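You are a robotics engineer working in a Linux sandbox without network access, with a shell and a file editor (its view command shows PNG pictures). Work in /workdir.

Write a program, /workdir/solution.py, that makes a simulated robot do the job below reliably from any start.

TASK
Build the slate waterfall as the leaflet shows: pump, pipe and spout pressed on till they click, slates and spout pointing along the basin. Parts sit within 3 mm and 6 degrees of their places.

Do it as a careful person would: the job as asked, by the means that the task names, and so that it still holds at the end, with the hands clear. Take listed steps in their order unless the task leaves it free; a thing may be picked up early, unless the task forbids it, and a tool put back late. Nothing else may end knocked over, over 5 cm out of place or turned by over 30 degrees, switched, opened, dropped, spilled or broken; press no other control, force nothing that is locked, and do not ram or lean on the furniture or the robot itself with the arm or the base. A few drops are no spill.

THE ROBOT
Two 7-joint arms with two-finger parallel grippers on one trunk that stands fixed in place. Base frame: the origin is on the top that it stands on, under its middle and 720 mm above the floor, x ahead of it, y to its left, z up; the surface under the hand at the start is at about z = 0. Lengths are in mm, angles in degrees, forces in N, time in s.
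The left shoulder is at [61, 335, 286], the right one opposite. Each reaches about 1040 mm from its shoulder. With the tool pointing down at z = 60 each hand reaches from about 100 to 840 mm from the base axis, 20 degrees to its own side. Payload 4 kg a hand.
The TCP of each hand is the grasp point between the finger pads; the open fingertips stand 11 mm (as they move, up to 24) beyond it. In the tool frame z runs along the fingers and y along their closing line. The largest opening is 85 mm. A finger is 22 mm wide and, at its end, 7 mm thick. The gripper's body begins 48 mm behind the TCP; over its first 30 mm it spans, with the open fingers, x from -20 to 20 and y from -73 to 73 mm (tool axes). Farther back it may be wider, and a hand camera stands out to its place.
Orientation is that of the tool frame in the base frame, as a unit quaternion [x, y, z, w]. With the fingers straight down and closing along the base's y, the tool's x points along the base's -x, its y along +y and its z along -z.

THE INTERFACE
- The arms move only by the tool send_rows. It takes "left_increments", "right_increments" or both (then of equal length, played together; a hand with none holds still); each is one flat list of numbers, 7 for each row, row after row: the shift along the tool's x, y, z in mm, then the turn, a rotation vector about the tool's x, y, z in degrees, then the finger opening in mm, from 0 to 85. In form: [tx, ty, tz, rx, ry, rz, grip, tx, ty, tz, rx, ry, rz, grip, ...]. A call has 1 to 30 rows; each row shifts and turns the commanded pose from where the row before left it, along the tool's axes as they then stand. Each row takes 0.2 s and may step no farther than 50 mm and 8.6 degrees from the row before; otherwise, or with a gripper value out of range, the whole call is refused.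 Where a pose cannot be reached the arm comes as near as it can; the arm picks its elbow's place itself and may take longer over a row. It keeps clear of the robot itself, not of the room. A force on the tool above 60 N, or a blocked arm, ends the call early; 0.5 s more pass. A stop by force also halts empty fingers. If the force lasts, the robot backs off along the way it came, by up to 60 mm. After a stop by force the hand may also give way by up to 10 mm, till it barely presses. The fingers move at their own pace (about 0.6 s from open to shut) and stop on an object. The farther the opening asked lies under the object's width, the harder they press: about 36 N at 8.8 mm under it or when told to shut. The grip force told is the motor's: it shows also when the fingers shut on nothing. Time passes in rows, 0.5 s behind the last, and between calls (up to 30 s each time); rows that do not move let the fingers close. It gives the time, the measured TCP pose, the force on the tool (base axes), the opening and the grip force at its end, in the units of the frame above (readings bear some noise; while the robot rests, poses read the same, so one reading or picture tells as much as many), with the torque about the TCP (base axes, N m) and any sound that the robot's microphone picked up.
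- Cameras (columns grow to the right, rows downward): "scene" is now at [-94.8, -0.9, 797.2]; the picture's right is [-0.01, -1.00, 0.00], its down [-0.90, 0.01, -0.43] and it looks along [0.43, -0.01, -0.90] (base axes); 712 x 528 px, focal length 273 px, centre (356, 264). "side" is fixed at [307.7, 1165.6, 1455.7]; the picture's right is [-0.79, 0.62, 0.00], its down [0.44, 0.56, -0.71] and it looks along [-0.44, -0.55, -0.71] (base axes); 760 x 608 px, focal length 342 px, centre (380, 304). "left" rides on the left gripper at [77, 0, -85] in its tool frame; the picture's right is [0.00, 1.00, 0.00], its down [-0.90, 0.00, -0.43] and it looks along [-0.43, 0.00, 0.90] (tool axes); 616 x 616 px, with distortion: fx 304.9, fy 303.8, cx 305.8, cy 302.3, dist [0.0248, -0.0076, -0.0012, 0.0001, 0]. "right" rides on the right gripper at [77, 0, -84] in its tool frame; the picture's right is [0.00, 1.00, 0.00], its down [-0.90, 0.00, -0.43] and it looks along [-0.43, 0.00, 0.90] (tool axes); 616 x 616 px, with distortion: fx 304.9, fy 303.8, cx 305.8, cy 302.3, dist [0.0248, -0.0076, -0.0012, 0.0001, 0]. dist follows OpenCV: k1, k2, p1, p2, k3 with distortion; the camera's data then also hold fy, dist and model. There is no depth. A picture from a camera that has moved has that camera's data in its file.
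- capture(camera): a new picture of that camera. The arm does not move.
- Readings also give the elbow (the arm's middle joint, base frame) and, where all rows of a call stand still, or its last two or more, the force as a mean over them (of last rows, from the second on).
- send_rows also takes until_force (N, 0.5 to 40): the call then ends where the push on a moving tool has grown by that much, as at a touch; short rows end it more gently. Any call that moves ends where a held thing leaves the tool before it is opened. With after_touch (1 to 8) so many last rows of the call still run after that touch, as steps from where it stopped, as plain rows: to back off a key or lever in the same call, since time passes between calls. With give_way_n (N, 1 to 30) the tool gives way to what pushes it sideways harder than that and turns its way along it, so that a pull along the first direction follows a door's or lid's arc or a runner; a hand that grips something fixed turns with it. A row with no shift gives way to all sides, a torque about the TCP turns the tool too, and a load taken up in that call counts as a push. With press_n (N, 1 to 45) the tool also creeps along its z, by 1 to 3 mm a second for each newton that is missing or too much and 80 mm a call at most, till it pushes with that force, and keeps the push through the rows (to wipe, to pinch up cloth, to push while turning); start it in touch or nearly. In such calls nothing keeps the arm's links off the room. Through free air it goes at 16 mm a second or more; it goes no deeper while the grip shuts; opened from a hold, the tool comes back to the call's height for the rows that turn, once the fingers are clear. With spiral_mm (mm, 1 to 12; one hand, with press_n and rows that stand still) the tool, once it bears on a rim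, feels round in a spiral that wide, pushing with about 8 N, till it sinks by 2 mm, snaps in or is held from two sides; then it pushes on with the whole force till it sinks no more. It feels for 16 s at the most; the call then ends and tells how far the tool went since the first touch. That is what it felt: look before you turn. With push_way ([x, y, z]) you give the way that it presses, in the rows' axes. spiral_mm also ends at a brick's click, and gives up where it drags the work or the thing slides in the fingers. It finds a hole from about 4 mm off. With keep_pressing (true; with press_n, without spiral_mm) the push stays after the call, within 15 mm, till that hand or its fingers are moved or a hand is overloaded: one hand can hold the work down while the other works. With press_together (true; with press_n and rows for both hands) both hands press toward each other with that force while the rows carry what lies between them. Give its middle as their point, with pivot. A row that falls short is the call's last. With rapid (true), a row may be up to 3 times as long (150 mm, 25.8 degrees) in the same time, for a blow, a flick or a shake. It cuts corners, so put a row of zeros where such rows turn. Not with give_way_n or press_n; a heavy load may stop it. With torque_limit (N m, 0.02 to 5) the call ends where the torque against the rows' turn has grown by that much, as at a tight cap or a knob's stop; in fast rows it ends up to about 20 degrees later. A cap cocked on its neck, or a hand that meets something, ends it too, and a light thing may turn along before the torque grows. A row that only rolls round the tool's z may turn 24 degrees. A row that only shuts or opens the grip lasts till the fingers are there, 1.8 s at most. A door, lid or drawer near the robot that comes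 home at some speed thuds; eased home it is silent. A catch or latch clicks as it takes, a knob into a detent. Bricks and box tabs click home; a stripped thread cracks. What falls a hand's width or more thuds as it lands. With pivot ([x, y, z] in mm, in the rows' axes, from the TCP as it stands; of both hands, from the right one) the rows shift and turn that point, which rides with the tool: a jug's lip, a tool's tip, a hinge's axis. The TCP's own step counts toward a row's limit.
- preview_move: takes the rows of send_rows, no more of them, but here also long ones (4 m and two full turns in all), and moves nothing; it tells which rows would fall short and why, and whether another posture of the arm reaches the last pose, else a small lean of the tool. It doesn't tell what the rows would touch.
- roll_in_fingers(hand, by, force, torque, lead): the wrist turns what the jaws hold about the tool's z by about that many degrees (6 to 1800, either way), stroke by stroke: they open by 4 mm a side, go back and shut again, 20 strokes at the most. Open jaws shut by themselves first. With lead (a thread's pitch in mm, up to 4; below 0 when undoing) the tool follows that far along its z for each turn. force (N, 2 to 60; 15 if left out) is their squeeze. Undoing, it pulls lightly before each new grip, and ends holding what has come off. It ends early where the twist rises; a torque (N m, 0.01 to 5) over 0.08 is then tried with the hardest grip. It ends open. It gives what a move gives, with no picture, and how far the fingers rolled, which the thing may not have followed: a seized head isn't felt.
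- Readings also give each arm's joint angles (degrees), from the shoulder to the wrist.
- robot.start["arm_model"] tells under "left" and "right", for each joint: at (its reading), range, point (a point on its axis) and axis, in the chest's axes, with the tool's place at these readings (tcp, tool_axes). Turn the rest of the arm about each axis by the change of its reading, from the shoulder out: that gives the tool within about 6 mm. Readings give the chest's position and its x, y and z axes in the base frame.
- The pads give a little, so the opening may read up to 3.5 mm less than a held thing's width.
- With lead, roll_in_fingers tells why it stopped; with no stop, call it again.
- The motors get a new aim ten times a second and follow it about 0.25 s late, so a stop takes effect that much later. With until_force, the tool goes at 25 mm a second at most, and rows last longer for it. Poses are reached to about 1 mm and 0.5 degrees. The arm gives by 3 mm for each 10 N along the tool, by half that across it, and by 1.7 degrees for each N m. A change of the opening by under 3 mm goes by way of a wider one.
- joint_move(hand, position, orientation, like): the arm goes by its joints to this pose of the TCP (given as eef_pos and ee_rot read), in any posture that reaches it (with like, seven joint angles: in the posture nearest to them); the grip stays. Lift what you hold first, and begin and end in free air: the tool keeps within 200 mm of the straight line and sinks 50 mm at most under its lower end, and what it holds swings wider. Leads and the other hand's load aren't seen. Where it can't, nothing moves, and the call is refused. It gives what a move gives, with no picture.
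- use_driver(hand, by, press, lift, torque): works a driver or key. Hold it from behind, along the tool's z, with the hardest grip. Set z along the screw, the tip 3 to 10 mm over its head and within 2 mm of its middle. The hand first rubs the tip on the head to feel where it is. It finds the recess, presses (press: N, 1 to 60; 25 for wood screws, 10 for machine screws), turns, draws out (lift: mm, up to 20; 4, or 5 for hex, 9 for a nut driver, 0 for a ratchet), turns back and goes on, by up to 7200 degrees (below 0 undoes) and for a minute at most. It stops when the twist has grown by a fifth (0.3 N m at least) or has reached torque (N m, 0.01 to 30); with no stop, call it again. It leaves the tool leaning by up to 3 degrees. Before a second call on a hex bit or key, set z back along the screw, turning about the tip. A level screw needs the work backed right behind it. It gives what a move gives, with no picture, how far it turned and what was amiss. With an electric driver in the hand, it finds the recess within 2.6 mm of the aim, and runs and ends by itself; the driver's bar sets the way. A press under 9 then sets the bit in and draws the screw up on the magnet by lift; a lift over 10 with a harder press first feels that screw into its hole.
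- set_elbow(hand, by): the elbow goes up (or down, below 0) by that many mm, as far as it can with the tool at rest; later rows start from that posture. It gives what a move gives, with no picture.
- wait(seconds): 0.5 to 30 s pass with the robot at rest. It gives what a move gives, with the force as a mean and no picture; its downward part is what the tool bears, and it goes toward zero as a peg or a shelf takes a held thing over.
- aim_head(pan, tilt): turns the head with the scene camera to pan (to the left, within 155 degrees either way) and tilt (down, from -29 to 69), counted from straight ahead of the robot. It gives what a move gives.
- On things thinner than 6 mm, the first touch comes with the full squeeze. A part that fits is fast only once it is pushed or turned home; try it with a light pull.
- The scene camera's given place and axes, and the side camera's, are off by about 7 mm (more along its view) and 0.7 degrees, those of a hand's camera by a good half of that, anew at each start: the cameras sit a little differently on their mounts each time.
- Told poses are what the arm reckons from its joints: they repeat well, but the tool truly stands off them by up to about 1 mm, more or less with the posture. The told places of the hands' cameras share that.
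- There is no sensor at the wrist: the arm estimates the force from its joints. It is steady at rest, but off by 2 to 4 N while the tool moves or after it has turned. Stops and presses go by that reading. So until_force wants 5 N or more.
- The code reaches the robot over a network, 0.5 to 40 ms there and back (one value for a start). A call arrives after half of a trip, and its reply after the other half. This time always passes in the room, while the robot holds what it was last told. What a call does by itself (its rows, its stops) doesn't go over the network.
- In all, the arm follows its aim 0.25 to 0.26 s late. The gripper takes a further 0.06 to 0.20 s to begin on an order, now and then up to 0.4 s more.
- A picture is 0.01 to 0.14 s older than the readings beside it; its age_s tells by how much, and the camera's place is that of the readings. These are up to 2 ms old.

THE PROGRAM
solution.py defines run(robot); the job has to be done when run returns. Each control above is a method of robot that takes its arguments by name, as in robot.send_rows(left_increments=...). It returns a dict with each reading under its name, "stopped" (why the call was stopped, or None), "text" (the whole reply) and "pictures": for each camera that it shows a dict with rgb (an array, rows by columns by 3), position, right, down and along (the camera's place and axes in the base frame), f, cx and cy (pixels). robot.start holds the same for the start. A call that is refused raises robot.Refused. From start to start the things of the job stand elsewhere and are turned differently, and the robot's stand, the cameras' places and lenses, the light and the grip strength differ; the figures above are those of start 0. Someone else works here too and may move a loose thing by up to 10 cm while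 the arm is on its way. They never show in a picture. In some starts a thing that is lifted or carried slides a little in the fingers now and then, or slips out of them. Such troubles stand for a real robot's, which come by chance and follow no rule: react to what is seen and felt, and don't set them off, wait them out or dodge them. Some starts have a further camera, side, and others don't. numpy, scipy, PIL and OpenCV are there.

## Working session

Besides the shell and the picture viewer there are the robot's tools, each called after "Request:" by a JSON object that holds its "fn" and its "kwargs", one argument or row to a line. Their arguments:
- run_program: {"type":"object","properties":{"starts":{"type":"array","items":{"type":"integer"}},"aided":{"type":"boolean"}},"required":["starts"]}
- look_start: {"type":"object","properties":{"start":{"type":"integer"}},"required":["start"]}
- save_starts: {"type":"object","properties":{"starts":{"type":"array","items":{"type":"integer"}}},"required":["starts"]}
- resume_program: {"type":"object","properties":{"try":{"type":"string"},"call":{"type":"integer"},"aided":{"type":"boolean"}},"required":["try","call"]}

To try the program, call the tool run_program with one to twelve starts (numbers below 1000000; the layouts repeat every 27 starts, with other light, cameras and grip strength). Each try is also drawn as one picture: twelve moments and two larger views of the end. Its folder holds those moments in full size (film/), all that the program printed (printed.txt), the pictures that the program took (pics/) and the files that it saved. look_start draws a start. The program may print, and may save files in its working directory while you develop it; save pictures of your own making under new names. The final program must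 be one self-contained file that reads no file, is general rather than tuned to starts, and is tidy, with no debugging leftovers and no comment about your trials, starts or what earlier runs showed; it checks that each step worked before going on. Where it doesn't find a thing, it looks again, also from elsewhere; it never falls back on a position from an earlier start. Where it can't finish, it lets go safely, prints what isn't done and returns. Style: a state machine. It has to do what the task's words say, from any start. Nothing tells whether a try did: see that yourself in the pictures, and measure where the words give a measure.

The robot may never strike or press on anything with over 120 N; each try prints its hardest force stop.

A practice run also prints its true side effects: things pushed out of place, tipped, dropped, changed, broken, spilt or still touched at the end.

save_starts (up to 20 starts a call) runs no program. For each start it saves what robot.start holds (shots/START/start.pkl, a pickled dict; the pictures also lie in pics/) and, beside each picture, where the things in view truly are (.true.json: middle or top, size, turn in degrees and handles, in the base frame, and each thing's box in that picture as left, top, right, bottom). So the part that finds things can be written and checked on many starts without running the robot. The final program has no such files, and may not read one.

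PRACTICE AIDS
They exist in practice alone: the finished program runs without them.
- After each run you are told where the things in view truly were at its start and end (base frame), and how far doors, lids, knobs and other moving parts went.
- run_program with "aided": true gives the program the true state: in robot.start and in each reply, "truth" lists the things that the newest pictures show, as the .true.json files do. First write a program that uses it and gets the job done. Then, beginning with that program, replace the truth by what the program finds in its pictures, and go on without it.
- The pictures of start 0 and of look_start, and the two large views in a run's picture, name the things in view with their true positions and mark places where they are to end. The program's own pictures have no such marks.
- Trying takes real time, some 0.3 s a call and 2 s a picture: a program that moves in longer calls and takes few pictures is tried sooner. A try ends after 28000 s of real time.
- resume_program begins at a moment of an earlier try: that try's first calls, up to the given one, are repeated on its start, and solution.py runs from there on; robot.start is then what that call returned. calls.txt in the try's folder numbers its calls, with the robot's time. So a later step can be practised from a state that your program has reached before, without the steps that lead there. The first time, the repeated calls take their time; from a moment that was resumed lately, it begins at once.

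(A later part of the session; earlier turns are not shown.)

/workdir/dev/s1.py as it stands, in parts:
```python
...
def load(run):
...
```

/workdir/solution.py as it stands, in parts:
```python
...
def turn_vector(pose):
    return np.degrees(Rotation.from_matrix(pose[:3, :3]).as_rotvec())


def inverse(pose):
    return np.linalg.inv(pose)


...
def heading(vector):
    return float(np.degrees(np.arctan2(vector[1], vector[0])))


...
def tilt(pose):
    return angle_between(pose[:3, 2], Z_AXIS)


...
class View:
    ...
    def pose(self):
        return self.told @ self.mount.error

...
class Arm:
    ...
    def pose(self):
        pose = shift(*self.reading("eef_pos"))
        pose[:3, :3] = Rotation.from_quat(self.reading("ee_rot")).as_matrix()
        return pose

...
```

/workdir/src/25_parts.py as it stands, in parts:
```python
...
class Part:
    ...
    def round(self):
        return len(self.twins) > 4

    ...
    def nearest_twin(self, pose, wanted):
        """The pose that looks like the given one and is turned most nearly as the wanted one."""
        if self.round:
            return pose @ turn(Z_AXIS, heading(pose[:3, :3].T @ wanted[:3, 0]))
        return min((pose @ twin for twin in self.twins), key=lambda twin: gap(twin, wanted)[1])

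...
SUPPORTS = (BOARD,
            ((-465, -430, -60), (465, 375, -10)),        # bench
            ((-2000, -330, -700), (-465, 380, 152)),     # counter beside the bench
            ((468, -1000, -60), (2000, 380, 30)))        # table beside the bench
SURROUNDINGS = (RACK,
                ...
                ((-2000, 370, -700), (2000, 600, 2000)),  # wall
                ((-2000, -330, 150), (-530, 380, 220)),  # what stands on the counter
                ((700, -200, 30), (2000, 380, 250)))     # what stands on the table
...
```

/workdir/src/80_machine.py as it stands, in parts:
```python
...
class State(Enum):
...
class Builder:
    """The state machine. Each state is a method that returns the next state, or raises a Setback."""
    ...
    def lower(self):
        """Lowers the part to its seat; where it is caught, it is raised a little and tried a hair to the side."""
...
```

```bash
cd /workdir; cat src/80_machine.py
```

```text
# ---------------------------------------------------------------- the job

class State(Enum):
    CLEAR_VIEW = auto()
    FIND_BENCH = auto()
    SURVEY = auto()
    CHOOSE = auto()
    LOCATE = auto()
    PLAN = auto()
    PICK = auto()
    CARRY = auto()
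    AIM = auto()
    LOWER = auto()
    PRESS = auto()
    RELEASE = auto()
    VERIFY = auto()
    SET_DOWN = auto()
    FIND_BASIN = auto()
    PRESS_AGAIN = auto()
    REVIEW = auto()
    RECOVER = auto()
    WIND_UP = auto()
    DONE = auto()


HEAD_AIMS = ((0, 62), (-40, 55), (40, 55), (0, 45), (-80, 55), (80, 55))
NUDGES = ((0, 0), (1.1, 0), (-1.1, 0), (0, 1.1), (0, -1.1), (2.2, 0), (-2.2, 0))
TOUCH = 12.0                    # the push (N) at which a careful move ends
PRESSES = (25.0, 38.0)          # the pushes (N) tried on a part that has to click
MOST_SETBACKS = 10


class Builder:
    """The state machine. Each state is a method that returns the next state, or raises a Setback."""

    def __init__(self, robot):
        self.cell = Cell(robot)
        self.part = self.cell.basin     # the thing being worked on
        self.arm = self.cell.arms[0]
        self.basin_spot = None
        self.transfer = None
        self.aside = False              # whether the part is only to be put in a better place
        self.goal = None
        self.reviewed = False

    def run(self):
        state = State.CLEAR_VIEW
        while state is not State.DONE:
            try:
                state = getattr(self, state.name.lower())()
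            except (Setback, self.cell.robot.Refused) as setback:
                print(f"{state.name}: {setback}")
                state = State.RECOVER

    # -- getting to know the bench

    def clear_view(self):
        for arm in self.cell.arms:
            outward = (arm.pose[:3, 3] - arm.chain.shoulder) * [1, 1, 0]
            arm.slide(shift(*-unit(outward) * np.clip(length(outward) - 310, 0, 100)) @ arm.pose)
            arm.rest = arm.joints
        for arm in self.cell.arms:
            self.cell.park(arm)
        return State.FIND_BENCH

    def find_bench(self):
        cell = self.cell
        for aim in (None, *HEAD_AIMS):
            if aim:
                cell.robot.aim_head(pan=aim[0], tilt=aim[1])
            view = cell.picture("scene", cell.head)
            board, score = find_board(view)
            if score > 0.35:
                # Of the board's two headings, the right one leaves the robot standing on the furniture, not in it.
                cell.board = min((board @ half for half in spins(2)),
                                 key=lambda pose: abs(Boxes(furniture(pose)).clearance(np.array([[0, 0, 100.0]]), 100)))
                cell.head.white = board_colour([view], cell.board)
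                spots = likely_spots(cell.basin.shape, [view], cell.ground())
                if len(spots):
                    self.basin_spot = spots[0]
                    return State.SURVEY
        raise Setback("the board with the basin is not in sight")

    def survey(self):
        """Calibrates the hand cameras on the basin, and looks where the parts are."""
        cell, views = self.cell, []
        points = carry(cell.board, SURVEY_POINTS)
        arms = [arm for arm in cell.arms if length(arm.chain.shoulder - self.basin_spot) < 850]
        for arm in arms:
            views += self.calibrate_camera(arm)
            for point in points:
                if arm is min(arms, key=lambda one: length(one.chain.shoulder - point)):
                    views += cell.views_of(point, 370, 1, arms=[arm])
        if not arms:
            raise Setback("the basin is out of reach")
        cell.board[2, 3] = cell.basin.pose[2, 3]
        cell.board = fit_edges(BOARD_SHAPE, cell.board, views, (30, 20, 12, 6, 3, 2), cell.occluders(),
                               spread=(60, 60, 0.01, 0.01, 0.01, 10)).pose
        doubtful = []
        for part in cell.kit:
            fit = cell.sighting(part, views)
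            if fit.score > SURE:
                cell.note(part, fit.pose)
            else:
                doubtful.append(part)
        for part in doubtful:
            fit = cell.sighting(part, views)
            if not (fit.score > MAYBE and cell.inspect(part, carry(fit.pose, part.shape.middle))):
                cell.search(part, cell.board[:3, 3])
        cell.surveyed = True
        return State.CHOOSE

    def calibrate_camera(self, arm):
        cell, views = self.cell, []
        while len(views) < 9 and (view := cell.look_at(arm, self.basin_spot, 290, views[-4:], rolled=True)):
            views.append(view)
            if len(views) > 3:
                arm.mount.white = board_colour(views, cell.board)
                pose = calibrate(arm.mount, cell.basin, views[-5:], cell.ground())
                if pose is not None:
                    cell.move_basin(pose)
                    return views
        raise Setback(f"the {arm.name} hand's pictures of the basin disagree")

    # -- taking a part

    def choose(self):
        cell = self.cell
        if sum(arm.clicks for arm in cell.arms) < sum(part.clicks for part in cell.kit if part.fitted):
            return State.PRESS_AGAIN
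        waiting = [part for part in cell.kit if not part.fitted]
        if not waiting:
            return State.REVIEW
        self.part = waiting[0]
        return State.LOCATE

    def locate(self):
        cell, part = self.cell, self.part
        point = cell.board[:3, 3].copy() if part.pose is None else part.middle
        point[2] = min(point[2], cell.floor_under(point) + part.shape.radius)
        if not cell.inspect(part, point):
            part.pose, cell.surveyed = None, False
            found = cell.search(part, point)
            cell.surveyed = True
            if not found:
                part.setbacks += MOST_SETBACKS // 3
                raise Setback(f"the {part.name} is nowhere to be seen")
        return State.PLAN

    def plan(self):
        """Chooses arm and grip: straight to the seat if that can be done, else to a better place on the board."""
        cell, part = self.cell, self.part
        spaces = [cell.space(arm, part) for arm in cell.arms_for(part.middle)]
        self.transfer = best_transfer(spaces, part, cell.seats(part), part.hover, [grip for grip in part.grips if grip.fits])
        self.aside = self.transfer is None
        for faces in ([-Z_AXIS], part.sides):
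            if self.transfer is None and len(faces) and (places := cell.free_places(part, faces)):
                self.transfer = best_transfer(spaces, part, places, LIFT, part.grips)
        if self.transfer is None:
            raise Setback(f"the {part.name} can't be taken where it lies")
        self.arm = self.transfer.arm
        return State.PICK

    def pick(self):
        cell, part, arm, transfer = self.cell, self.part, self.arm, self.transfer
        arm.set_fingers(transfer.opening)
        if not cell.travel(arm, transfer.joints):
            raise Setback(f"there is no clear way to the {part.name}")
        fit = fit_edges(part.shape, part.pose, [cell.look(arm)], others=cell.occluders(part), spread=(2, 2, 0.7, 0.5, 0.5, 3))
        if fit.score < LIKELY:
            raise Setback(f"the {part.name} is no longer where it was")
        part.pose = fit.pose
        grasp = part.pose @ transfer.tool
        before = grasp @ shift(z=-back_off(part, transfer))
        arm.settle_at(before)
        for _ in range(2):
            if gap(arm.pose, grasp)[0] > 0.7:
                arm.slide(grasp, 5, until_force=TOUCH)
        arrived = gap(arm.pose, grasp)[0] < 4
        if arrived:
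            arm.set_fingers(0)
        if not arrived or abs(arm.width - transfer.width + 1) > 4:
            arm.set_fingers(transfer.opening)
            arm.slide(before, 10)
            raise Setback(f"the fingers did not get hold of the {part.name}")
        hold = inverse(transfer.tool)
        hold[[0, 2], 3] += (inverse(arm.pose) @ grasp)[[0, 2], 3]
        arm.load, arm.hold, arm.held_width = part, Fit(1, hold), arm.width
        seat = cell.basin.pose @ part.seat
        at_seat = length((part.pose - seat)[:2, 3]) < 30
        arm.slide(shift(z=max(LIFT, at_seat * (seat[2, 3] + part.hover - part.pose[2, 3]))) @ arm.pose, 10)
        return State.SET_DOWN if self.aside else State.CARRY

    # -- fitting it

    def bring_over(self, goals, height):
        """Takes the load to that height over the handiest of the goals; tells whether that could be done."""
        cell, arm = self.cell, self.arm
        if not goals:
            return False
        grip = Grip(inverse(arm.hold.pose), arm.width, 0.0, True)
        (index,), (joints,), (cost,) = place_options(cell.space(arm), arm.load, goals, height, [grip])
        self.goal = goals[index]
        return np.isfinite(cost) and cell.travel(arm, joints)

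    def carry(self):
        self.cell.look(self.arm)
        if self.arm.hold.score > MAYBE and self.bring_over(self.cell.seats(self.part), self.part.hover):
            return State.AIM
        return State.SET_DOWN

    def aim(self):
        """Measures where the part has to go, with the same camera and turn of the hand as the part itself."""
        cell, part = self.cell, self.part
        seat = inverse(cell.basin.pose) @ self.goal
        views = cell.peek(self.arm, carry(cell.basin.pose, part.mouth))
        if not cell.track_basin(views):
            return State.FIND_BASIN
        self.goal = cell.basin.pose @ seat
        if part.guide is not None:
            mouth = carry(cell.basin.pose, part.mouth)
            fit = fit_edges(part.guide.shape, part.guide.pose, views, (5, 3, 2, 2), cell.occluders(part.guide), shift(*mouth),
                            (1.5, 1.5, 1, 0.5, 0.5, 0.3))
            if fit.score < MAYBE:
                raise Setback(f"the {part.guide.name} does not show in its place")
            self.goal = shift(*carry(fit.pose @ inverse(part.guide.pose), mouth) - mouth) @ self.goal
        return State.LOWER

    def height_left(self):
        """How far the highest corner of the load is over where it has to end, by a new picture."""
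        self.cell.look(self.arm)
        corners = self.part.shape.corners
        return (carry(self.part.pose, corners) - carry(self.goal, corners))[:, 2].max()

    def lower(self):
        """Lowers the part to its seat; where it is caught, it is raised a little and tried a hair to the side."""
        part, arm = self.part, self.arm
        across = turn(Z_AXIS, heading(arm.pose[:3, 1]) - 90)
        arm.slide(arm.holding_at(shift(z=part.hover) @ self.goal), 15)
        if part.hover > part.entry + 25:
            arm.slide(arm.holding_at(shift(z=part.entry + 12) @ self.goal), 5, until_force=TOUCH)
        self.cell.look(arm)
        clear = part.entry + 4
        for nudge in NUDGES:
            goal = shift(*carry(across, (*nudge, 0))) @ self.goal
            arm.settle_at(arm.holding_at(shift(z=clear) @ goal), 6)
            for height in [part.entry - 6] * (clear > part.entry > 30) + [-2.5]:
                arm.slide(arm.holding_at(shift(z=height) @ goal), 5 if part.entry > 30 else 3, until_force=TOUCH)
                left = 0.0 if self.clicked() else self.height_left()
                if left > max(height, 0) + 3:
                    break
            else:
                return State.PRESS if part.clicks else State.RELEASE
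            clear = left + 4
            arm.settle_at(shift(z=5) @ arm.pose, 5)
        arm.settle_at(arm.holding_at(shift(z=part.hover) @ self.goal), 8)
        raise Setback(f"the {part.name} does not go down to its seat")

    def clicked(self):
        """Whether one more joint was heard to close than the fitted parts account for."""
        cell = self.cell
        return self.part.clicks and sum(arm.clicks for arm in cell.arms) > sum(part.clicks for part in cell.kit if part.fitted)

    def push_down(self, force):
        self.arm.play([np.zeros(6)] * 3, press_n=force, push_way=(-self.arm.pose[2, :3]).tolist())

    def press(self):
        for force in PRESSES:
            if not self.clicked():
                self.push_down(force)
        if self.clicked():
            return State.RELEASE
        self.arm.settle_at(shift(z=self.part.hover) @ self.arm.pose, 8)
        raise Setback(f"the {self.part.name} does not click")

    def let_go(self):
        arm, part = self.arm, self.arm.load
        grip = Grip(inverse(arm.hold.pose), arm.width, 0.0, True)
        arm.load = None
        arm.set_fingers(grip.width + RELEASE)
        arm.slide(arm.pose @ shift(z=-back_off(part, grip)), 12)

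    def release(self):
        self.let_go()
        return State.VERIFY

    def seen_in_place(self, part, views):
        """Whether the pictures show the part on its seat; if they show it near there, its pose is noted."""
        cell = self.cell
        seat = cell.basin.pose @ part.seat
        fit = Fit(0.0, None)
        for angle in (0, 8, -8, 18, -18):
            if fit.score < SURE:
                fit = max(fit, fit_edges(part.shape, seat @ turn(Z_AXIS, angle), views, (8, 5, 3, 2), cell.occluders(part),
                                         seat, (3, 3, 3, 2, 2, 10)))
        if fit.score > MAYBE:
            part.pose = fit.pose
        distance, angle = part.misplacement(fit.pose, seat) if fit.score > MAYBE else (np.inf, np.inf)
        return distance < 3 and angle < 5

    def verify(self):
        cell, part = self.cell, self.part
        point = carry(cell.basin.pose @ part.seat, part.shape.middle)
        views = cell.views_of(point, 165 + part.shape.radius, 2, slant=20, arms=[self.arm])
        if not cell.track_basin(views):
            return State.FIND_BASIN
        part.fitted = self.seen_in_place(part, views)
        if not part.fitted:
            print(f"the {part.name} is not on its seat")
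            part.setbacks += 1
        return State.CHOOSE if part.setbacks < MOST_SETBACKS else State.WIND_UP

    # -- when it does not go straight

    def put_on_board(self):
        """Stands the load on a free spot of the board."""
        cell, arm, part = self.cell, self.arm, self.arm.load
        cell.look(arm)
        if not any(len(faces) and self.bring_over(cell.free_places(part, faces), LIFT) for faces in ([-Z_AXIS], part.sides)):
            raise Setback(f"there is no place to put the {part.name} down")
        cell.look(arm)
        arm.slide(arm.holding_at(shift(z=15) @ self.goal), 10)
        arm.slide(arm.holding_at(shift(z=-2.5) @ self.goal), 3, until_force=TOUCH)
        self.let_go()

    def set_down(self):
        self.put_on_board()
        self.part.setbacks += 1
        return State.CHOOSE if self.part.setbacks < MOST_SETBACKS else State.WIND_UP

    def find_basin(self):
        raise Setback("the basin is no longer where it was")

    def press_again(self):
        """Presses on the top of the column of parts that click, with shut fingers."""
        cell, arm = self.cell, self.arm
        self.part = [part for part in cell.kit if part.fitted and part.clicks][-1]
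        top = carry(self.part.pose, (0, 0, self.part.shape.corners[:, 2].max()))
        tools = np.array([shift(*top) @ spin @ TOOL_DOWN @ shift(z=-fingertip(0)) for spin in spins(8)])
        arm.set_fingers(0)
        joints, strain = cell.space(arm).reach(np.stack([shift(z=30) @ tools, tools], axis=1), arm.balls())
        best, clicks = np.argmin(strain + np.abs(joints - arm.joints).max(axis=1) / 100), arm.clicks
        if np.isfinite(strain[best]) and cell.travel(arm, joints[best]):
            arm.slide(tools[best], 4, until_force=TOUCH)
            self.push_down(PRESSES[-1])
            arm.slide(shift(z=30) @ tools[best], 10)
        if arm.clicks <= clicks:
            self.part.setbacks += MOST_SETBACKS // 3
            raise Setback(f"the {self.part.name} does not click again")
        return State.CHOOSE

    def recover(self):
        cell, part = self.cell, self.part
        part.setbacks += 1
        if part.setbacks >= MOST_SETBACKS:
            return State.WIND_UP
        if part is cell.basin:
            return State.CLEAR_VIEW
        if self.arm.load is not None:
            return State.SET_DOWN if self.aside or part.setbacks % 3 == 0 else State.CARRY
        over_seat = part.pose is not None and length((part.pose - cell.basin.pose @ part.seat)[:2, 3]) < 10
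        return State.VERIFY if over_seat and not part.fitted else State.CHOOSE

    # -- the end

    def review(self):
        """A last look at all that can still be seen."""
        cell = self.cell
        views = cell.views_of(carry(cell.basin.pose, (-15, 0, 110)), 280, 3, slant=25, arms=[self.arm])
        if not cell.track_basin(views):
            return State.FIND_BASIN
        for part in cell.kit:
            if part.seat[2, 3] + part.entry > LEDGE + 1 and not self.seen_in_place(part, views):
                part.fitted = False
        return State.WIND_UP

    def wind_up(self):
        """Lets go of what is held, clears the hands and tells what is not done."""
        cell = self.cell
        steps = [self.put_on_board] * (self.arm.load is not None)
        steps += [lambda arm=arm: cell.park(arm) for arm in cell.arms if np.abs(arm.joints - arm.rest).max() > 3]
        for step in steps:
            try:
                step()
            except (Setback, cell.robot.Refused) as setback:
                print(setback)
        missing = [part.name for part in cell.kit if not part.fitted]
        print(f"Not done: {', '.join(missing)}." if missing else "The waterfall is built.")
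        return State.DONE


def run(robot):
    Builder(robot).run()
```

```bash
cd /workdir/dev; for f in common.py fake.py layouts.py pl.py pl2.py par.sh exp4.py truthpose.py mont.py; do echo "#### $f"; cat $f; done; ls ../runs ../shots
```

```text
#### common.py
import sys,glob,json,pickle,types,os,time
import numpy as np, cv2
def load_src(upto='99'):
    m=types.ModuleType('sol'); sys.modules['sol']=m
    for f in sorted(glob.glob('/workdir/src/*.py')):
        if os.path.basename(f)[:2]<=upto: exec(compile(open(f).read(),f,'exec'),m.__dict__)
    return m
def picture(path):
    p=json.load(open(path[:-4]+'.json')); p['rgb']=cv2.imread(path)[...,::-1].copy(); return p
def save(path,rgb): cv2.imwrite(path,np.ascontiguousarray(rgb[...,::-1]))
def tile(ims,cols):
    h=max(i.shape[0] for i in ims); w=max(i.shape[1] for i in ims)
    W=np.zeros((h*((len(ims)+cols-1)//cols),w*cols,3),np.uint8)
    for k,i in enumerate(ims): W[k//cols*h:k//cols*h+i.shape[0],k%cols*w:k%cols*w+i.shape[1]]=i
    return W
def ortho(S,v,T,x0,x1,y0,y1,s=4,gamma=1.0,step=10):
    xs,ys=np.meshgrid(np.arange(x0,x1,1/s),np.arange(y1,y0,-1/s))
    px=v.project(S.carry(T,np.stack([xs,ys,0*xs],-1))).astype(np.float32)
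    im=cv2.remap(v.rgb,px[...,0],px[...,1],cv2.INTER_CUBIC)
    im=(255*(im/255)**gamma).astype(np.uint8)
    for x in range(int(np.ceil(x0/step))*step,int(x1),step):
        for y in range(int(np.ceil(y0/step))*step,int(y1),step):
            cv2.circle(im,(int((x-x0)*s),int((y1-y)*s)),1,(255,0,0) if x and y else (0,255,255),-1)
        cv2.putText(im,str(x),(int((x-x0)*s)-8,10),0,0.33,(255,0,255),1)
    for y in range(int(np.ceil(y0/step))*step,int(y1),step): cv2.putText(im,str(y),(0,int((y1-y)*s)+3),0,0.33,(255,0,255),1)
    return im
def overlay(S,v,items,zoom=3,size=130,others=(),centre=None,gamma=0.7):
    sh,pose=items[0]
    c=v.project(S.carry(pose,sh.middle)) if centre is None else np.array(centre,float)
    A=np.array([[zoom,0,size*zoom/2-zoom*c[0]],[0,zoom,size*zoom/2-zoom*c[1]]])
    rgb=(255*(v.rgb/255)**gamma).astype(np.uint8); rgb[v.blocked>0,2]=160
    im=cv2.warpAffine(rgb,A,(int(size*zoom),)*2,flags=cv2.INTER_CUBIC)
    for sh,pose in items:
        m=S.match_edges(sh,pose,v,2,[o for o in others if o[0] is not sh])
        if m is None: continue
        for p,t in zip(v.pixels(m.local),m.trust(2.5)/np.maximum(m.weight,1e-9)):
            cv2.circle(im,tuple(((A[:,:2]@p+A[:,2])*8).astype(int)),7,(0,255,0) if t>0.5 else (255,0,0),-1,cv2.LINE_AA,3)
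    return im
CAM={'left':(77,0,-85),'right':(77,0,-84)}
def handview(S,f,mount,width=85):
    v=S.View(picture(f),mount)
    C=S.shift(77,0,-84.5); C[:3,:3]=np.array([[0,1,0],[-0.9026,0,-0.4305],[-0.4305,0,0.9026]]).T
    v.tool=v.told@S.inverse(C)
    for c in S.hand_solids(width): v.cover(S.carry(v.tool,c))
    return v
COL=dict(board=(120,110,60),bench=(90,70,50),rack=(150,100,60),table=(110,40,20),basin=(255,255,255),grate=(0,160,160),slate=(150,150,255),pump=(255,0,255),filter=(0,0,255),brass=(255,255,0),pot=(255,130,130),pipe=(255,80,0),leaf=(0,255,0))
def classes(v): return np.clip(sum(v.share(k)[...,None]/255*np.array(c) for k,c in COL.items()),0,255).astype(np.uint8)
#### fake.py
import pickle,json,numpy as np,sys
sys.path.insert(0,'/workdir')
import solution as S
from scipy.spatial.transform import Rotation
class F:
    class Refused(Exception): pass
    def __init__(s,n):
        s.start=pickle.load(open(f'/workdir/shots/{n}/start.pkl','rb')); s.start['truth']=json.load(open(f'/workdir/shots/{n}/pics/000_scene.true.json'))['things']
        s.r=dict(s.start); s.r['text']=''; s.a={h:S.Arm(h,None,s.r) for h in S.HANDS}
    def set(s,h,q):
        T=s.a[h].chain.forward(q)[0][0]; s.r[h+'_joint angles']=q; s.r[h+'_eef_pos']=T[:3,3].round(1); s.r[h+'_ee_rot']=Rotation.from_matrix(T[:3,:3]).as_quat(); return dict(s.r)
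    def joint_move(s,hand,position,orientation,like): print('   jm',np.round(position),np.round(like)); return s.set(hand,np.array(like))
    def capture(s,camera):
        p=dict(s.start['pictures'][camera])
        if camera in s.a:
            T=s.a[camera].pose@s.a[camera].camera; p.update(position=T[:3,3],right=T[:3,0],down=T[:3,1],along=T[:3,2])
        return dict(s.r,pictures={camera:p})
    def send_rows(s,**k):
        h='left' if 'left_increments' in k else 'right'; T=s.a[h].pose; q=s.a[h].joints
        for row in np.reshape(k[h+'_increments'],(-1,7)):
            T=T@S.twist(row); q=s.a[h].chain.solve([T],[q])[0][0]; s.r[h+'_width']=max(row[6],30)
        return s.set(h,q)
S.run(F(int(sys.argv[1])))
#### layouts.py
from common import *
if 'sol' not in sys.modules: load_src()
S=sys.modules['sol']; from sol import *
exec(open('/workdir/dev/truthpose.py').read())
np.set_printoptions(suppress=True,precision=1)
def layout(n):
    T=[]
    for f in glob.glob(f'/workdir/shots/{n}/pics/*.true.json')+[g for k in range(n+27,300,27) for g in glob.glob(f'/workdir/shots/{k}/pics/*.true.json')]:
        for t in json.load(open(f))['things']:
            if 'centre' in t and not any(u['name']==t['name'] and u['centre']==t['centre'] for u in T): T.append(t)
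    basin=true_pose(T,'basin'); basin=shift(710,-347,-30)@turn(Z_AXIS,180) if basin is None else basin; board=basin@shift(85,0,0); P={'basin':basin}
    solid=Boxes([(board,np.add(lo,(0,0,-100)),hi) for lo,hi in SUPPORTS])
    for p in make_kit():
        t=true_thing(T,p.name)
        if t is None or (p.name=='second fern' and t is true_thing(T,'first fern')): P[p.name]=None; continue
        pose=true_pose(T,p.name)
        if t['tilt']:
            c=[]
            for a in range(0,360,5):
                R=turn((np.cos(np.radians(a)),np.sin(np.radians(a)),0),t['tilt']); R=turn(Z_AXIS,t['yaw']-heading(R[:3,0]))@R if not p.round and t['tilt']<80 else R@turn(Z_AXIS,a-90)
                q=shift(*t['centre'])@R@shift(*-np.array(TRUE_MID[p.name])); cl=solid.clearance(carry(q,p.shape.points),0)
                out=(np.array(t['centre'])-board[:3,3])@board[:3,:3]; out=board[:3,0]*np.sign(out[0]) if abs(out[0])-425>abs(out[1])-140 else board[:3,1]*np.sign(out[1])
                c.append((abs(cl)*.3-unit(q[:3,2]*[1,1,0])@out*3,a,q))
            pose=min(c)[2]
        P[p.name]=pose
    return board,P
def setup(n,upto=None):
    st=pickle.load(open(f'/workdir/shots/{n}/start.pkl','rb')); B=Builder(types.SimpleNamespace(start=st)); cell=B.cell
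    cell.board,P=layout(n); cell.surveyed=True
    for p in cell.kit+[cell.basin]: p.pose=P[p.name]
    for a in cell.arms:
        a.rest=a.chain.postures([shift(280,a.chain.shoulder[1],220)@turn(Z_AXIS,180)@TOOL_DOWN])[0][0]; cell.readings[a.name+'_joint angles']=a.rest
        a.mount.calibrated=length(a.chain.shoulder-cell.basin.middle)<850
    for p in cell.kit[:upto or 0]: p.fitted=True
    cell.move_basin(cell.basin.pose)
    return B,cell
#### pl.py
from layouts import *
for n in map(int,sys.argv[1:]):
    st=pickle.load(open(f'/workdir/shots/{n}/start.pkl','rb')); B=Builder(types.SimpleNamespace(start=st)); cell=B.cell
    cell.board,P=layout(n); cell.surveyed=True
    for p in cell.kit+[cell.basin]: p.pose=P[p.name]
    for a in cell.arms:
        a.rest=a.chain.postures([shift(280,a.chain.shoulder[1],220)@turn(Z_AXIS,180)@TOOL_DOWN])[0][0]; cell.readings[a.name+'_joint angles']=a.rest
        a.mount.calibrated=length(a.chain.shoulder-cell.basin.middle)<850
    out=[]; t=time.time()
    for p in cell.kit:
        if p.pose is None: out.append('?')
        else:
            B.part=p
            try:
                B.plan(); T=B.transfer; T.arm.opening=T.opening; ok=cell.space(T.arm).route(T.joints) is not None
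                out.append(f"{T.arm.name[0]}{'*'*B.aside}{T.cost:.1f}/{180-tilt(p.pose@T.tool):.0f}/{180-tilt(T.tool):.0f}{'' if ok else 'NOROUTE'}")
            except Setback as e: out.append('FAIL:'+p.name)
        p.fitted=True; cell.move_basin(cell.basin.pose)
    print(n,' '.join(out),round(time.time()-t),flush=True)
#### pl2.py
from layouts import *
for arg in sys.argv[1:]:
    n,k=map(int,arg.split(':')); B,cell=setup(n,k); p=cell.kit[k]
    near=sorted(((round(float(Boxes(q.obstacles()).clearance(carry(p.pose,p.shape.points),0))),q.name) for q in cell.things(p)))[:1]
    s=f'{n} {p.name} {p.middle.round()} board {carry(inverse(cell.board),p.middle).round()} yaw {heading(p.pose[:3,0]):.0f} tilt {tilt(p.pose):.0f} {near}'
    for a in cell.arms:
        sp=cell.space(a,p); R=[]
        for g in p.grips:
            if not clears_palm(p,g): continue
            tools=p.pose@np.array(p.twins)@g.tool; tools=tools[tools[:,2,2]<-.2]
            if len(tools): R+=list(zip(sp.hand_room(tools,hand_balls(g.width+8)),tools))
        ok=[t for r,t in R if r>.7]
        s+=f'\n    {a.name} bestroom {max(r for r,_ in R):.1f} free {len(ok)}/{len(R)}'
        if ok: s+=f' ik {a.chain.postures(ok)[1].sum()} reach {np.isfinite(sp.reach(np.array(ok)[:,None],hand_balls(60))[1]).sum()}'
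    print(s)
    if arg=='0:0': print(cell.arms[0].chain.low,cell.arms[0].chain.high,cell.arms[0].rest,cell.arms[0].chain.forward(cell.arms[0].rest)[1].round())
#### par.sh
export OMP_NUM_THREADS=1 OPENBLAS_NUM_THREADS=1; f=$1; shift; printf '%s\n' "$@" | xargs -P2 -n1 python3 $f
#### exp4.py
import time,pickle
def run(robot):
    cell=Cell(robot); log=[]
    truth=robot.start['truth']
    orig=cell.picture
    def pic(camera,mount):
        v=orig(camera,mount); log.append((camera,{k:x for k,x in cell.readings.items() if k not in('pictures','truth')},np.packbits(v.blocked))); return v
    cell.picture=pic
    for arm in cell.arms:
        outward=(arm.pose[:3,3]-arm.chain.shoulder)*[1,1,0]
        arm.slide(shift(*-unit(outward)*np.clip(length(outward)-310,0,100))@arm.pose); arm.rest=arm.joints
    for arm in cell.arms: cell.park(arm)
    v=cell.picture('scene',cell.head); b,s=find_board(v)
    cell.board=min((b@t for t in spins(2)),key=lambda b:abs(Boxes(furniture(b)).clearance(np.array([[0,0,100.]]),100)))
    print('board',cell.board[:3,3].round(),heading(cell.board[:3,0]),round(s,2),cell.readings['time'])
    truth=robot.capture(camera='scene')['truth']
    basin=carry(cell.board,(-85,0,30))
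    pts=[carry(cell.board,(x,-30,0)) for x in (-115,-340,115,340)]
    for arm in cell.arms:
        mine=[p for p in pts if cell.nearer_arm(p) is arm]
        if not mine: continue
        views=[]
        for i in range(4): views.append(cell.look_at(arm,basin,290,views,True))
        for p in mine: cell.look_at(arm,p,340)
        print(arm.name,cell.readings['time'])
    n=len(log)
    for p in cell.kit+[cell.basin]: p.pose=true_pose(truth,p.name)
    cell.surveyed=True
    names=[]
    for p in sorted([p for p in cell.kit if p.pose is not None],key=lambda p:p.middle[1]):
        arm=cell.nearer_arm(p.middle); views=[]
        try:
            for i in range(2): views.append(cell.look_at(arm,p.middle,130+1.3*p.shape.radius,views)); names.append(p.name)
        except Setback as e: print(p.name,e)
    cell.park(arm)
    print(cell.readings['time'],time.process_time())
    pickle.dump((log,n,names,truth),open('log.pkl','wb'))
#### truthpose.py
TRUE_NAMES={'pump':'water pump','filter block':'filter block','pipe':'riser pipe','grate':'basin grate','long slate':'long slate','medium slate':'medium slate','short slate':'short slate','spout':'brass spout','first fern':'potted button fern','second fern':'potted button fern','basin':'waterfall basin'}
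TRUE_MID={'pump':(0,0,20.3),'filter block':(0,0,0),'pipe':(0,0,64.7),'grate':(0,0,11.7),'long slate':(43.0,0.4,10),'medium slate':(27.5,0,11),'short slate':(11.5,0.3,11),'spout':(14,0,14),'first fern':(0,0,46),'second fern':(0,0,46),'basin':(0,0,28)}
def true_thing(truth,name):
    c=[t for t in truth if t['name']==TRUE_NAMES[name]]
    if not c: return None
    return c[-1] if name=='second fern' else c[0]
def true_pose(truth,name):
    t=true_thing(truth,name)
    return None if t is None else shift(*t['centre'])@turn(Z_AXIS,t['yaw'])@shift(*-np.array(TRUE_MID[name]))
#### mont.py
import sys
from PIL import Image, ImageDraw
# usage: mont.py out cols scale rot crop(l,t,r,b|-) files...
out,cols,sc,rot,crop=sys.argv[1:6]; fs=sys.argv[6:]; cols=int(cols); sc=float(sc)
ims=[]
for f in fs:
    im=Image.open(f).convert('RGB')
    if crop!='-': im=im.crop(tuple(map(int,crop.split(','))))
    if int(rot): im=im.rotate(int(rot),expand=True)
    im=im.resize((int(im.size[0]*sc),int(im.size[1]*sc)),Image.LANCZOS)
    ImageDraw.Draw(im).text((3,3),f.split('/')[-1][:-4],fill=(255,255,0))
    ims.append(im)
w=max(i.size[0] for i in ims);h=max(i.size[1] for i in ims)
W=Image.new('RGB',(w*cols,h*((len(ims)+cols-1)//cols)))
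for k,im in enumerate(ims): W.paste(im,(k%cols*w,k//cols*h))
W.save(out); print(W.size)
../runs:
003_start1
004_start1
005_start1
006_start19
007_start34
007_start39
007_start45
007_start50

../shots:
0
1
10
11
12
13
14
15
16
17
18
19
2
20
21
22
23
24
25
26
3
4
5
6
7
8
9
```

```bash
cd /workdir; ls runs/007_start34 runs/007_start34/pics | head -30; head -c 1500 runs/007_start34/calls.txt; cat runs/007_start34/pics/003*.json | head -40
```

```text
runs/007_start34:
calls.txt
film
film.png
log.pkl
pics
printed.txt
solution.py

runs/007_start34/pics:
000_left.json
000_left.png
000_right.json
000_right.png
000_scene.json
000_scene.png
000_side.json
000_side.png
009_scene.json
009_scene.png
010_scene.json
010_scene.png
012_left.json
012_left.png
015_left.json
015_left.png
018_left.json
018_left.png
022_left.json
022_left.png
1 1.9 s send_rows
2 2.6 s send_rows
3 7.0 s joint_move
4 11.2 s joint_move
5 18.4 s joint_move
6 20.3 s joint_move
7 20.3 s capture
8 23.4 s capture
9 26.1 s joint_move
10 26.1 s capture
11 29.9 s joint_move
12 29.9 s capture
13 36.5 s joint_move
14 36.5 s capture
15 40.1 s joint_move
16 43.4 s joint_move
17 43.5 s capture
18 44.8 s joint_move
19 44.8 s capture
20 47.5 s joint_move
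21 49.1 s joint_move
22 51.6 s joint_move
23 51.7 s capture
24 57.9 s joint_move
25 59.4 s joint_move
26 62.1 s joint_move
27 62.1 s capture
28 66.4 s joint_move
29 66.5 s capture
30 74.1 s joint_move
31 74.1 s capture
32 77.0 s joint_move
33 77.0 s capture
34 81.0 s joint_move
35 81.0 s capture
36 83.9 s joint_move
37 84.0 s capture
38 86.3 s joint_move
39 86.4 s capture
40 88.5 s joint_move
41 88.6 s capture
42 90.5 s joint_move
43 90.6 s capture
44 93.0 s joint_move
45 93.0 s capture
46 95.8 s joint_move
47 95.8 s capture
48 99.0 s joint_move
49 99.0 s capture
50 102.1 s joint_move
51 102.1 s capture
52 104.1 s joint_move
53 104.2 s capture
54 106.6 s joint_move
55 106.6 s capture
56 110.8 s joint_move
57 110.8 s capture
58 112.6 s joint_move
59 112.6 s capture
60 115.3 s joint_move
61 115.4 s capture
62 119.0 s joint_move
63 121.5 s joint_move
64 121.6 s capture
65 124.1 s joint_move
66 124.2 s capture
67 128.3 s joint_move
68 128.4 s capture
69 130.7 s joint_move
70 130.7 s capture
71 134.2 s joint_move
72 134.2 s capture
73 136.5 s joint_move
74 136.6 s capture
75 139.6 s joint_move
76 139.7 cat: 'runs/007_start34/pics/003*.json': No such file or directory
```

```bash
cd /workdir; cat > dev/tail.py <<'EOF'

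# ---- debugging harness (development builds only)
import time as _time, pickle as _pickle, traceback as _tb, builtins as _bi
def _freeze(B):
    c=B.cell; parts=[c.basin]+c.kit
    def enc(v):
        if isinstance(v,Part): return ('@part',parts.index(v))
        if isinstance(v,Arm): return ('@arm',c.arms.index(v))
        if isinstance(v,(Fit,Mount,Transfer,Grip)): return ('@obj',type(v).__name__,{k:enc(x) for k,x in vars(v).items()})
        if isinstance(v,State): return ('@state',v.name)
        if isinstance(v,list): return [enc(x) for x in v]
        return v
    def d(o,skip): return {k:enc(v) for k,v in vars(o).items() if k not in skip and not callable(v)}
    return _pickle.dumps(dict(B=d(B,('cell',)),cell=d(c,('robot','readings','arms','basin','kit')),arms=[d(a,('robot','readings','chain')) for a in c.arms],
        parts=[d(p,('shape','boxes','seat','entry','grips','twins','sides','clicks','reversible','guide','name')) for p in parts],
        readings={k:v for k,v in c.readings.items() if k not in('pictures','truth')}))
def _thaw(B,blob):
    s=_pickle.loads(blob); c=B.cell; parts=[c.basin]+c.kit
    def dec(v):
        if isinstance(v,tuple) and v and isinstance(v[0],str) and v[0][0]=='@':
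            if v[0]=='@part': return parts[v[1]]
            if v[0]=='@arm': return c.arms[v[1]]
            if v[0]=='@state': return State[v[1]]
            o=object.__new__(globals()[v[1]]); vars(o).update({k:dec(x) for k,x in v[2].items()}); return o
        if isinstance(v,list): return [dec(x) for x in v]
        return v
    for o,d in [(B,s['B']),(c,s['cell']),*zip(c.arms,s['arms']),*zip(parts,s['parts'])]: vars(o).update({k:dec(v) for k,v in d.items()})
    c.readings.update(s['readings'])
def _P(T): return 'None' if T is None else f"{np.round(T[:3,3],1).tolist()} yaw {heading(T[:3,0]):.1f} tilt {tilt(T):.1f}"
def _six(T): return str(np.round(np.r_[T[:3,3],turn_vector(T)],1).tolist())
class _Proxy:
    def __init__(s,robot):
        s._r=robot; s.start=robot.start; s.Refused=robot.Refused; s.n=0; s.pics=0; s.log=open('log.pkl','wb'); s.trace=open('trace.txt','w'); s.t=0
        s.put(('start',s.strip(robot.start)))
    def strip(s,r): return dict(r,pictures={c:{k:v for k,v in p.items() if k!='rgb'} for c,p in (r.get('pictures') or {}).items()})
    def put(s,x): _pickle.dump(x,s.log); s.log.flush()
    def say(s,*a): _bi.print(*a,file=s.trace,flush=True)
    def __getattr__(s,name):
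        def call(**k):
            s.n+=1
            try: r=getattr(s._r,name)(**k)
            except s.Refused as e:
                s.put(('call',s.n,name,k,str(e))); s.say(f'    #{s.n} {name} REFUSED {e}'); raise
            s.put(('call',s.n,name,k,s.strip(r))); s.t=r.get('time',s.t)
            h=k.get('hand') or ('left' if 'left_increments' in k else 'right')
            if name=='capture': s.pics+=1; s.say(f"    #{s.n} pic {s.pics} {k['camera']}")
            elif name!='aim_head':
                heard=[l for l in r['text'].splitlines() if l.startswith('heard')]
                s.say(f"    #{s.n} {name[:5]} {h[0]} {({x:y for x,y in k.items() if x in('until_force','press_n','spiral_mm','give_way_n')}) or ''} -> {r[h+'_eef_pos']} F{r[h+'_force']} w{r[h+'_width']} {r['stopped'] or ''} {heard or ''}")
            return r
        return call
def _instrument(say):
    def after(owner,name,text):
        old=getattr(owner,name) if owner else globals()[name]
        def new(*a,**k):
            r=old(*a,**k); say('      '+text(r,*a,**k)); return r
        setattr(owner,name,new) if owner else globals().__setitem__(name,new)
    after(None,'fit_held',lambda r,shape,hold,*a,**k:f'held {r.score:.2f} moved {_six(r.pose@inverse(hold.pose))}')
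    after(Cell,'sighting',lambda r,c,part,*a,**k:f'sighting {part.name} {r.score:.2f} {_P(r.pose)}')
    after(Cell,'track_basin',lambda r,c,*a,**k:f'basin {r} {_P(c.basin.pose)}')
    after(Builder,'seen_in_place',lambda r,b,part,*a,**k:f'in place {part.name} {r} {_six(inverse(b.cell.basin.pose@part.seat)@part.nearest_twin(part.pose,b.cell.basin.pose@part.seat))}')
    after(Builder,'height_left',lambda r,*a,**k:f'left {r:.1f}')
    after(Builder,'aim',lambda r,b:f'goal-seat {_six(inverse(b.cell.basin.pose@b.part.seat)@b.part.nearest_twin(b.goal,b.cell.basin.pose@b.part.seat))}')
    after(Builder,'plan',lambda r,b:f'plan {b.part.name} {b.arm.name} aside {b.aside} cost {b.transfer.cost:.1f} w {b.transfer.width} open {b.transfer.opening} tool {_P(b.transfer.tool)}' if b.transfer else 'no plan')
def run(robot):
    p=_Proxy(robot); t0=_time.time()
    globals()['print']=lambda *a,**k:(_bi.print(f'#{p.n}',*a,**k),p.say('!!',*a))
    _instrument(p.say)
    first=None
    if _RESUME:
        start,first,blob=_pickle.loads(_RESUME)
        for pic in start['pictures'].values(): pic['rgb']=np.zeros((616,616,3),np.uint8)
        p.start=start
    B=Builder(p)
    if _RESUME: _thaw(B,blob); B.cell.readings.update({k:v for k,v in robot.start.items() if k!='arm_model'})
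    class Stop(Exception): pass
    for st in State:
        if st is not State.DONE:
            def wrapped(old=getattr(B,st.name.lower()),st=st):
                p.put(('state',p.n,st.name,_freeze(B))); p.say(f'{st.name} {B.part.name} #{p.n} t={p.t:.0f} cpu={_time.process_time():.0f} real={_time.time()-t0:.0f}')
                if _STOP(B,st,p): raise Stop()
                return old()
            setattr(B,st.name.lower(),wrapped)
    try: B.run(State[first]) if first else B.run()
    except Stop: print('stopped by harness')
    except Exception: print(_tb.format_exc()[-700:])
    print(f't={p.t:.0f} pics={p.pics} cpu={_time.process_time():.0f} real={_time.time()-t0:.0f}')
_RESUME=None
_STOP=lambda B,st,p: sum(q.setbacks for q in [B.cell.basin]+B.cell.kit)>=8
EOF
cat > dev/build.py <<'EOF'
# usage: build.py [resume RUN CALL [STATE]] [stop EXPR]
import sys,glob,pickle
src=''.join(open(f).read() for f in sorted(glob.glob('/workdir/src/*.py')))+open('/workdir/dev/tail.py').read()
a=sys.argv[1:]
def records(run):
    f=open(glob.glob(f'/workdir/runs/*{run}*/log.pkl')[0],'rb')
    while True:
        try: yield pickle.load(f)
        except EOFError: return
if 'resume' in a:
    i=a.index('resume'); R=list(records(a[i+1])); st=[r for r in R if r[0]=='state' and r[1]==int(a[i+2]) and (len(a)<i+4 or not a[i+3].isupper() or r[2]==a[i+3])][0]
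    src+=f'_RESUME={pickle.dumps((R[0][1],st[2],st[3]))!r}\n'; print('resume',st[1:3])
if 'stop' in a: src+=f"_STOP=lambda B,st,p: {a[a.index('stop')+1]}\n"
open('/workdir/solution.py','w').write(src); compile(src,'s','exec')
EOF
python3 - <<'EOF'
import re
p='/workdir/src/80_machine.py'; s=open(p).read()
s=s.replace("""    def run(self):
        state = State.CLEAR_VIEW
""","""    def run(self, state=State.CLEAR_VIEW):
""")
open(p,'w').write(s)
p='/workdir/src/25_parts.py'; s=open(p).read()
s=s.replace("((-465, -430, -60), (465, 375, -10)),        # bench","((-473, -430, -60), (474, 375, -10)),        # bench")
s=s.replace("(-465, 380, 152))","(-473, 380, 152))").replace("((468, -1000, -60), (2000, 380, 30))","((474, -1000, -60), (2000, 380, 30))").replace("(-530, 380, 220)","(-550, 380, 220)")
open(p,'w').write(s)
EOF
python3 dev/build.py stop "sum(q.setbacks for q in [B.cell.basin]+B.cell.kit)>=6"; python3 -m pyflakes solution.py 2>&1 | head
```

```text
python3.13: No module named pyflakes
```

Request:
{"fn": "run_program", "kwargs": {
  "starts": [25,19]
}}

```text
start 25: the program ran to its end; ended at 327 s after 170 calls; force stops 0; side effects: wf riser is still touched; picture: runs/008_start25/film.png
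truly, at the start (base frame, mm): filter block middle [173.0, 105.0, 17.0], turned 172.0 degrees; basin grate middle [402.0, 345.0, 22.0], turned -90.0 degrees; long slate middle [263.0, -205.0, 20.0], turned -90.0 degrees; medium slate middle [347.0, -188.0, 21.0], turned -90.0 degrees; short slate middle [423.0, -137.0, 21.0], turned -75.0 degrees; potted button fern middle [345.0, -281.0, 56.0], turned 31.0 degrees; potted button fern middle [183.0, -141.0, 46.0], turned -2.0 degrees; water pump middle [219.0, 350.0, 30.0], turned -24.0 degrees; riser pipe middle [272.0, 415.0, 75.0], turned -90.0 degrees; brass spout middle [174.0, -14.0, 14.0], turned 153.0 degrees; wooden shirt tray middle [565.0, -25.0, 609.0], turned -90.0 degrees; folded yellow t-shirt middle [566.0, -25.0, 616.0], turned -91.0 degrees; waterfall basin middle [347.0, 110.0, 38.0], turned -90.0 degrees; folded yellow t-shirt middle [568.0, -28.0, 637.0], turned -89.0 degrees; slate waterfall leaflet middle [602.0, -75.0, 133.0], turned -89.0 degrees; slate waterfall board middle [347.0, 25.0, 16.0], turned -90.0 degrees
truly, at the end (base frame, mm): filter block middle [365.0, 121.0, 35.0], turned 90.0 degrees; basin grate middle [402.0, 345.0, 22.0], turned -90.0 degrees; long slate middle [263.0, -205.0, 20.0], turned -90.0 degrees; medium slate middle [347.0, -188.0, 21.0], turned -90.0 degrees; short slate middle [423.0, -137.0, 21.0], turned -75.0 degrees; potted button fern middle [345.0, -281.0, 56.0], turned 31.0 degrees; potted button fern middle [183.0, -141.0, 46.0], turned -2.0 degrees; water pump middle [365.0, 165.0, 38.0], turned -90.0 degrees; riser pipe middle [364.0, 162.0, 127.0], turned 161.0 degrees; brass spout middle [174.0, -14.0, 14.0], turned 153.0 degrees; waterfall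 basin middle [347.0, 110.0, 38.0], turned -90.0 degrees; slate waterfall board middle [347.0, 25.0, 16.0], turned -90.0 degrees; yellow t-shirt middle [610.0, 279.0, 32.0], its own corners (two of the hem, then the upper outer ends) [[531.0, 275.0, 1.0], [603.0, 283.0, 1.0], [659.0, 181.0, 1.0], [555.0, 356.0, 1.0]], the middle of its top edge [694.0, 257.0, 5.0], 20% lying open; slate waterfall leaflet middle [602.0, -75.0, 133.0], turned -89.0 degrees
truly, parts that move: dial turns from 0 (shut) to 355 (open) degrees: 0 at the start, 0 to 0 on the way, 0 at the end; kitchen scale tare button slides from 0 (shut) to 2 (open) mm: -0 at the start, -0 to -0 on the way, -0 at the end; saucers drawer slides from 0 (shut) to 270 (open) mm: 0 at the start, 0 to 0 on the way, 0 at the end
#18 SURVEY: the left arm was stopped on its way
#170 Traceback (most recent call last):
  File "solution.py", line 2060, in run
    try: B.run(State[first]) if first else B.run()
                                           ~~~~~^^
  File "solution.py", line 1633, in run
    state = getattr(self, state.name.lower())()
  File "solution.py", line 2058, in wrapped
    return old()
  File "solution.py", line 1830, in lower
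    for height in [part.entry - 6] * (clear > part.entry > 30) + [-2.5]:
                  ~~~~~~~~~~~~~~~~~^~~~~~~~~~~~~~~~~~~~~~~~~~~
TypeError: can't multiply sequence by non-int of type 'numpy.bool'

#170 t=327 pics=52 cpu=86 real=634

start 19: the program ran to its end; ended at 828 s after 485 calls; force stops 0; side effects: none; picture: runs/008_start19/film.png
truly, at the start (base frame, mm): filter block middle [225.0, 332.0, 27.0], turned -170.0 degrees; basin grate middle [402.0, 345.0, 22.0], turned -90.0 degrees; long slate middle [263.0, -205.0, 20.0], turned -90.0 degrees; medium slate middle [347.0, -188.0, 21.0], turned -90.0 degrees; short slate middle [449.0, -97.0, 21.0], turned 121.0 degrees; potted button fern middle [222.0, -384.0, 56.0], turned -126.0 degrees; potted button fern middle [367.0, -350.0, 56.0], turned -90.0 degrees; water pump middle [165.0, -32.0, 20.0], turned 100.0 degrees; riser pipe middle [272.0, 415.0, 75.0], turned -90.0 degrees; brass spout middle [459.0, 50.0, 24.0], turned 157.0 degrees; wooden shirt tray middle [565.0, -25.0, 609.0], turned -90.0 degrees; folded yellow t-shirt middle [566.0, -25.0, 616.0], turned -91.0 degrees; folded yellow t-shirt middle [568.0, -28.0, 637.0], turned -89.0 degrees; waterfall basin middle [347.0, 110.0, 38.0], turned -90.0 degrees; slate waterfall leaflet middle [602.0, -115.0, 133.0], turned -90.0 degrees; slate waterfall board middle [347.0, 25.0, 16.0], turned -90.0 degrees
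truly, at the end (base frame, mm): filter block middle [366.0, 121.0, 35.0], turned 90.0 degrees; basin grate middle [348.0, 109.0, 70.0], turned -90.0 degrees; long slate middle [367.0, 120.0, 91.0], turned -90.0 degrees; medium slate middle [365.0, 138.0, 112.0], turned -90.0 degrees; short slate middle [367.0, 153.0, 134.0], turned -90.0 degrees; potted button fern middle [349.0, -115.0, 56.0], turned -82.0 degrees; potted button fern middle [367.0, -350.0, 56.0], turned -90.0 degrees; water pump middle [365.0, 165.0, 38.0], turned -90.0 degrees; riser pipe middle [365.0, 165.0, 111.0], turned 158.0 degrees; brass spout middle [364.0, 151.0, 177.0], turned -95.0 degrees; slate waterfall board middle [347.0, 25.0, 16.0], turned -90.0 degrees; slate waterfall leaflet middle [602.0, -115.0, 133.0], turned -90.0 degrees; waterfall basin middle [347.0, 110.0, 38.0], turned -90.0 degrees; kitchen scale middle [270.0, 670.0, 169.0], turned -90.0 degrees; yellow t-shirt middle [610.0, 279.0, 32.0], its own corners (two of the hem, then the upper outer ends) [[531.0, 275.0, 1.0], [603.0, 283.0, 1.0], [659.0, 181.0, 1.0], [555.0, 356.0, 1.0]], the middle of its top edge [694.0, 257.0, 5.0], 20% lying open
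truly, parts that move: dial turns from 0 (shut) to 355 (open) degrees: 0 at the start, 0 to 0 on the way, 0 at the end; kitchen scale tare button slides from 0 (shut) to 2 (open) mm: -0 at the start, -0 to -0 on the way, -0 at the end; saucers drawer slides from 0 (shut) to 270 (open) mm: 0 at the start, 0 to 0 on the way, 0 at the end
#221 PICK: the long slate slipped out of the fingers
#485 stopped by harness
#485 t=828 pics=139 cpu=166 real=1577
```

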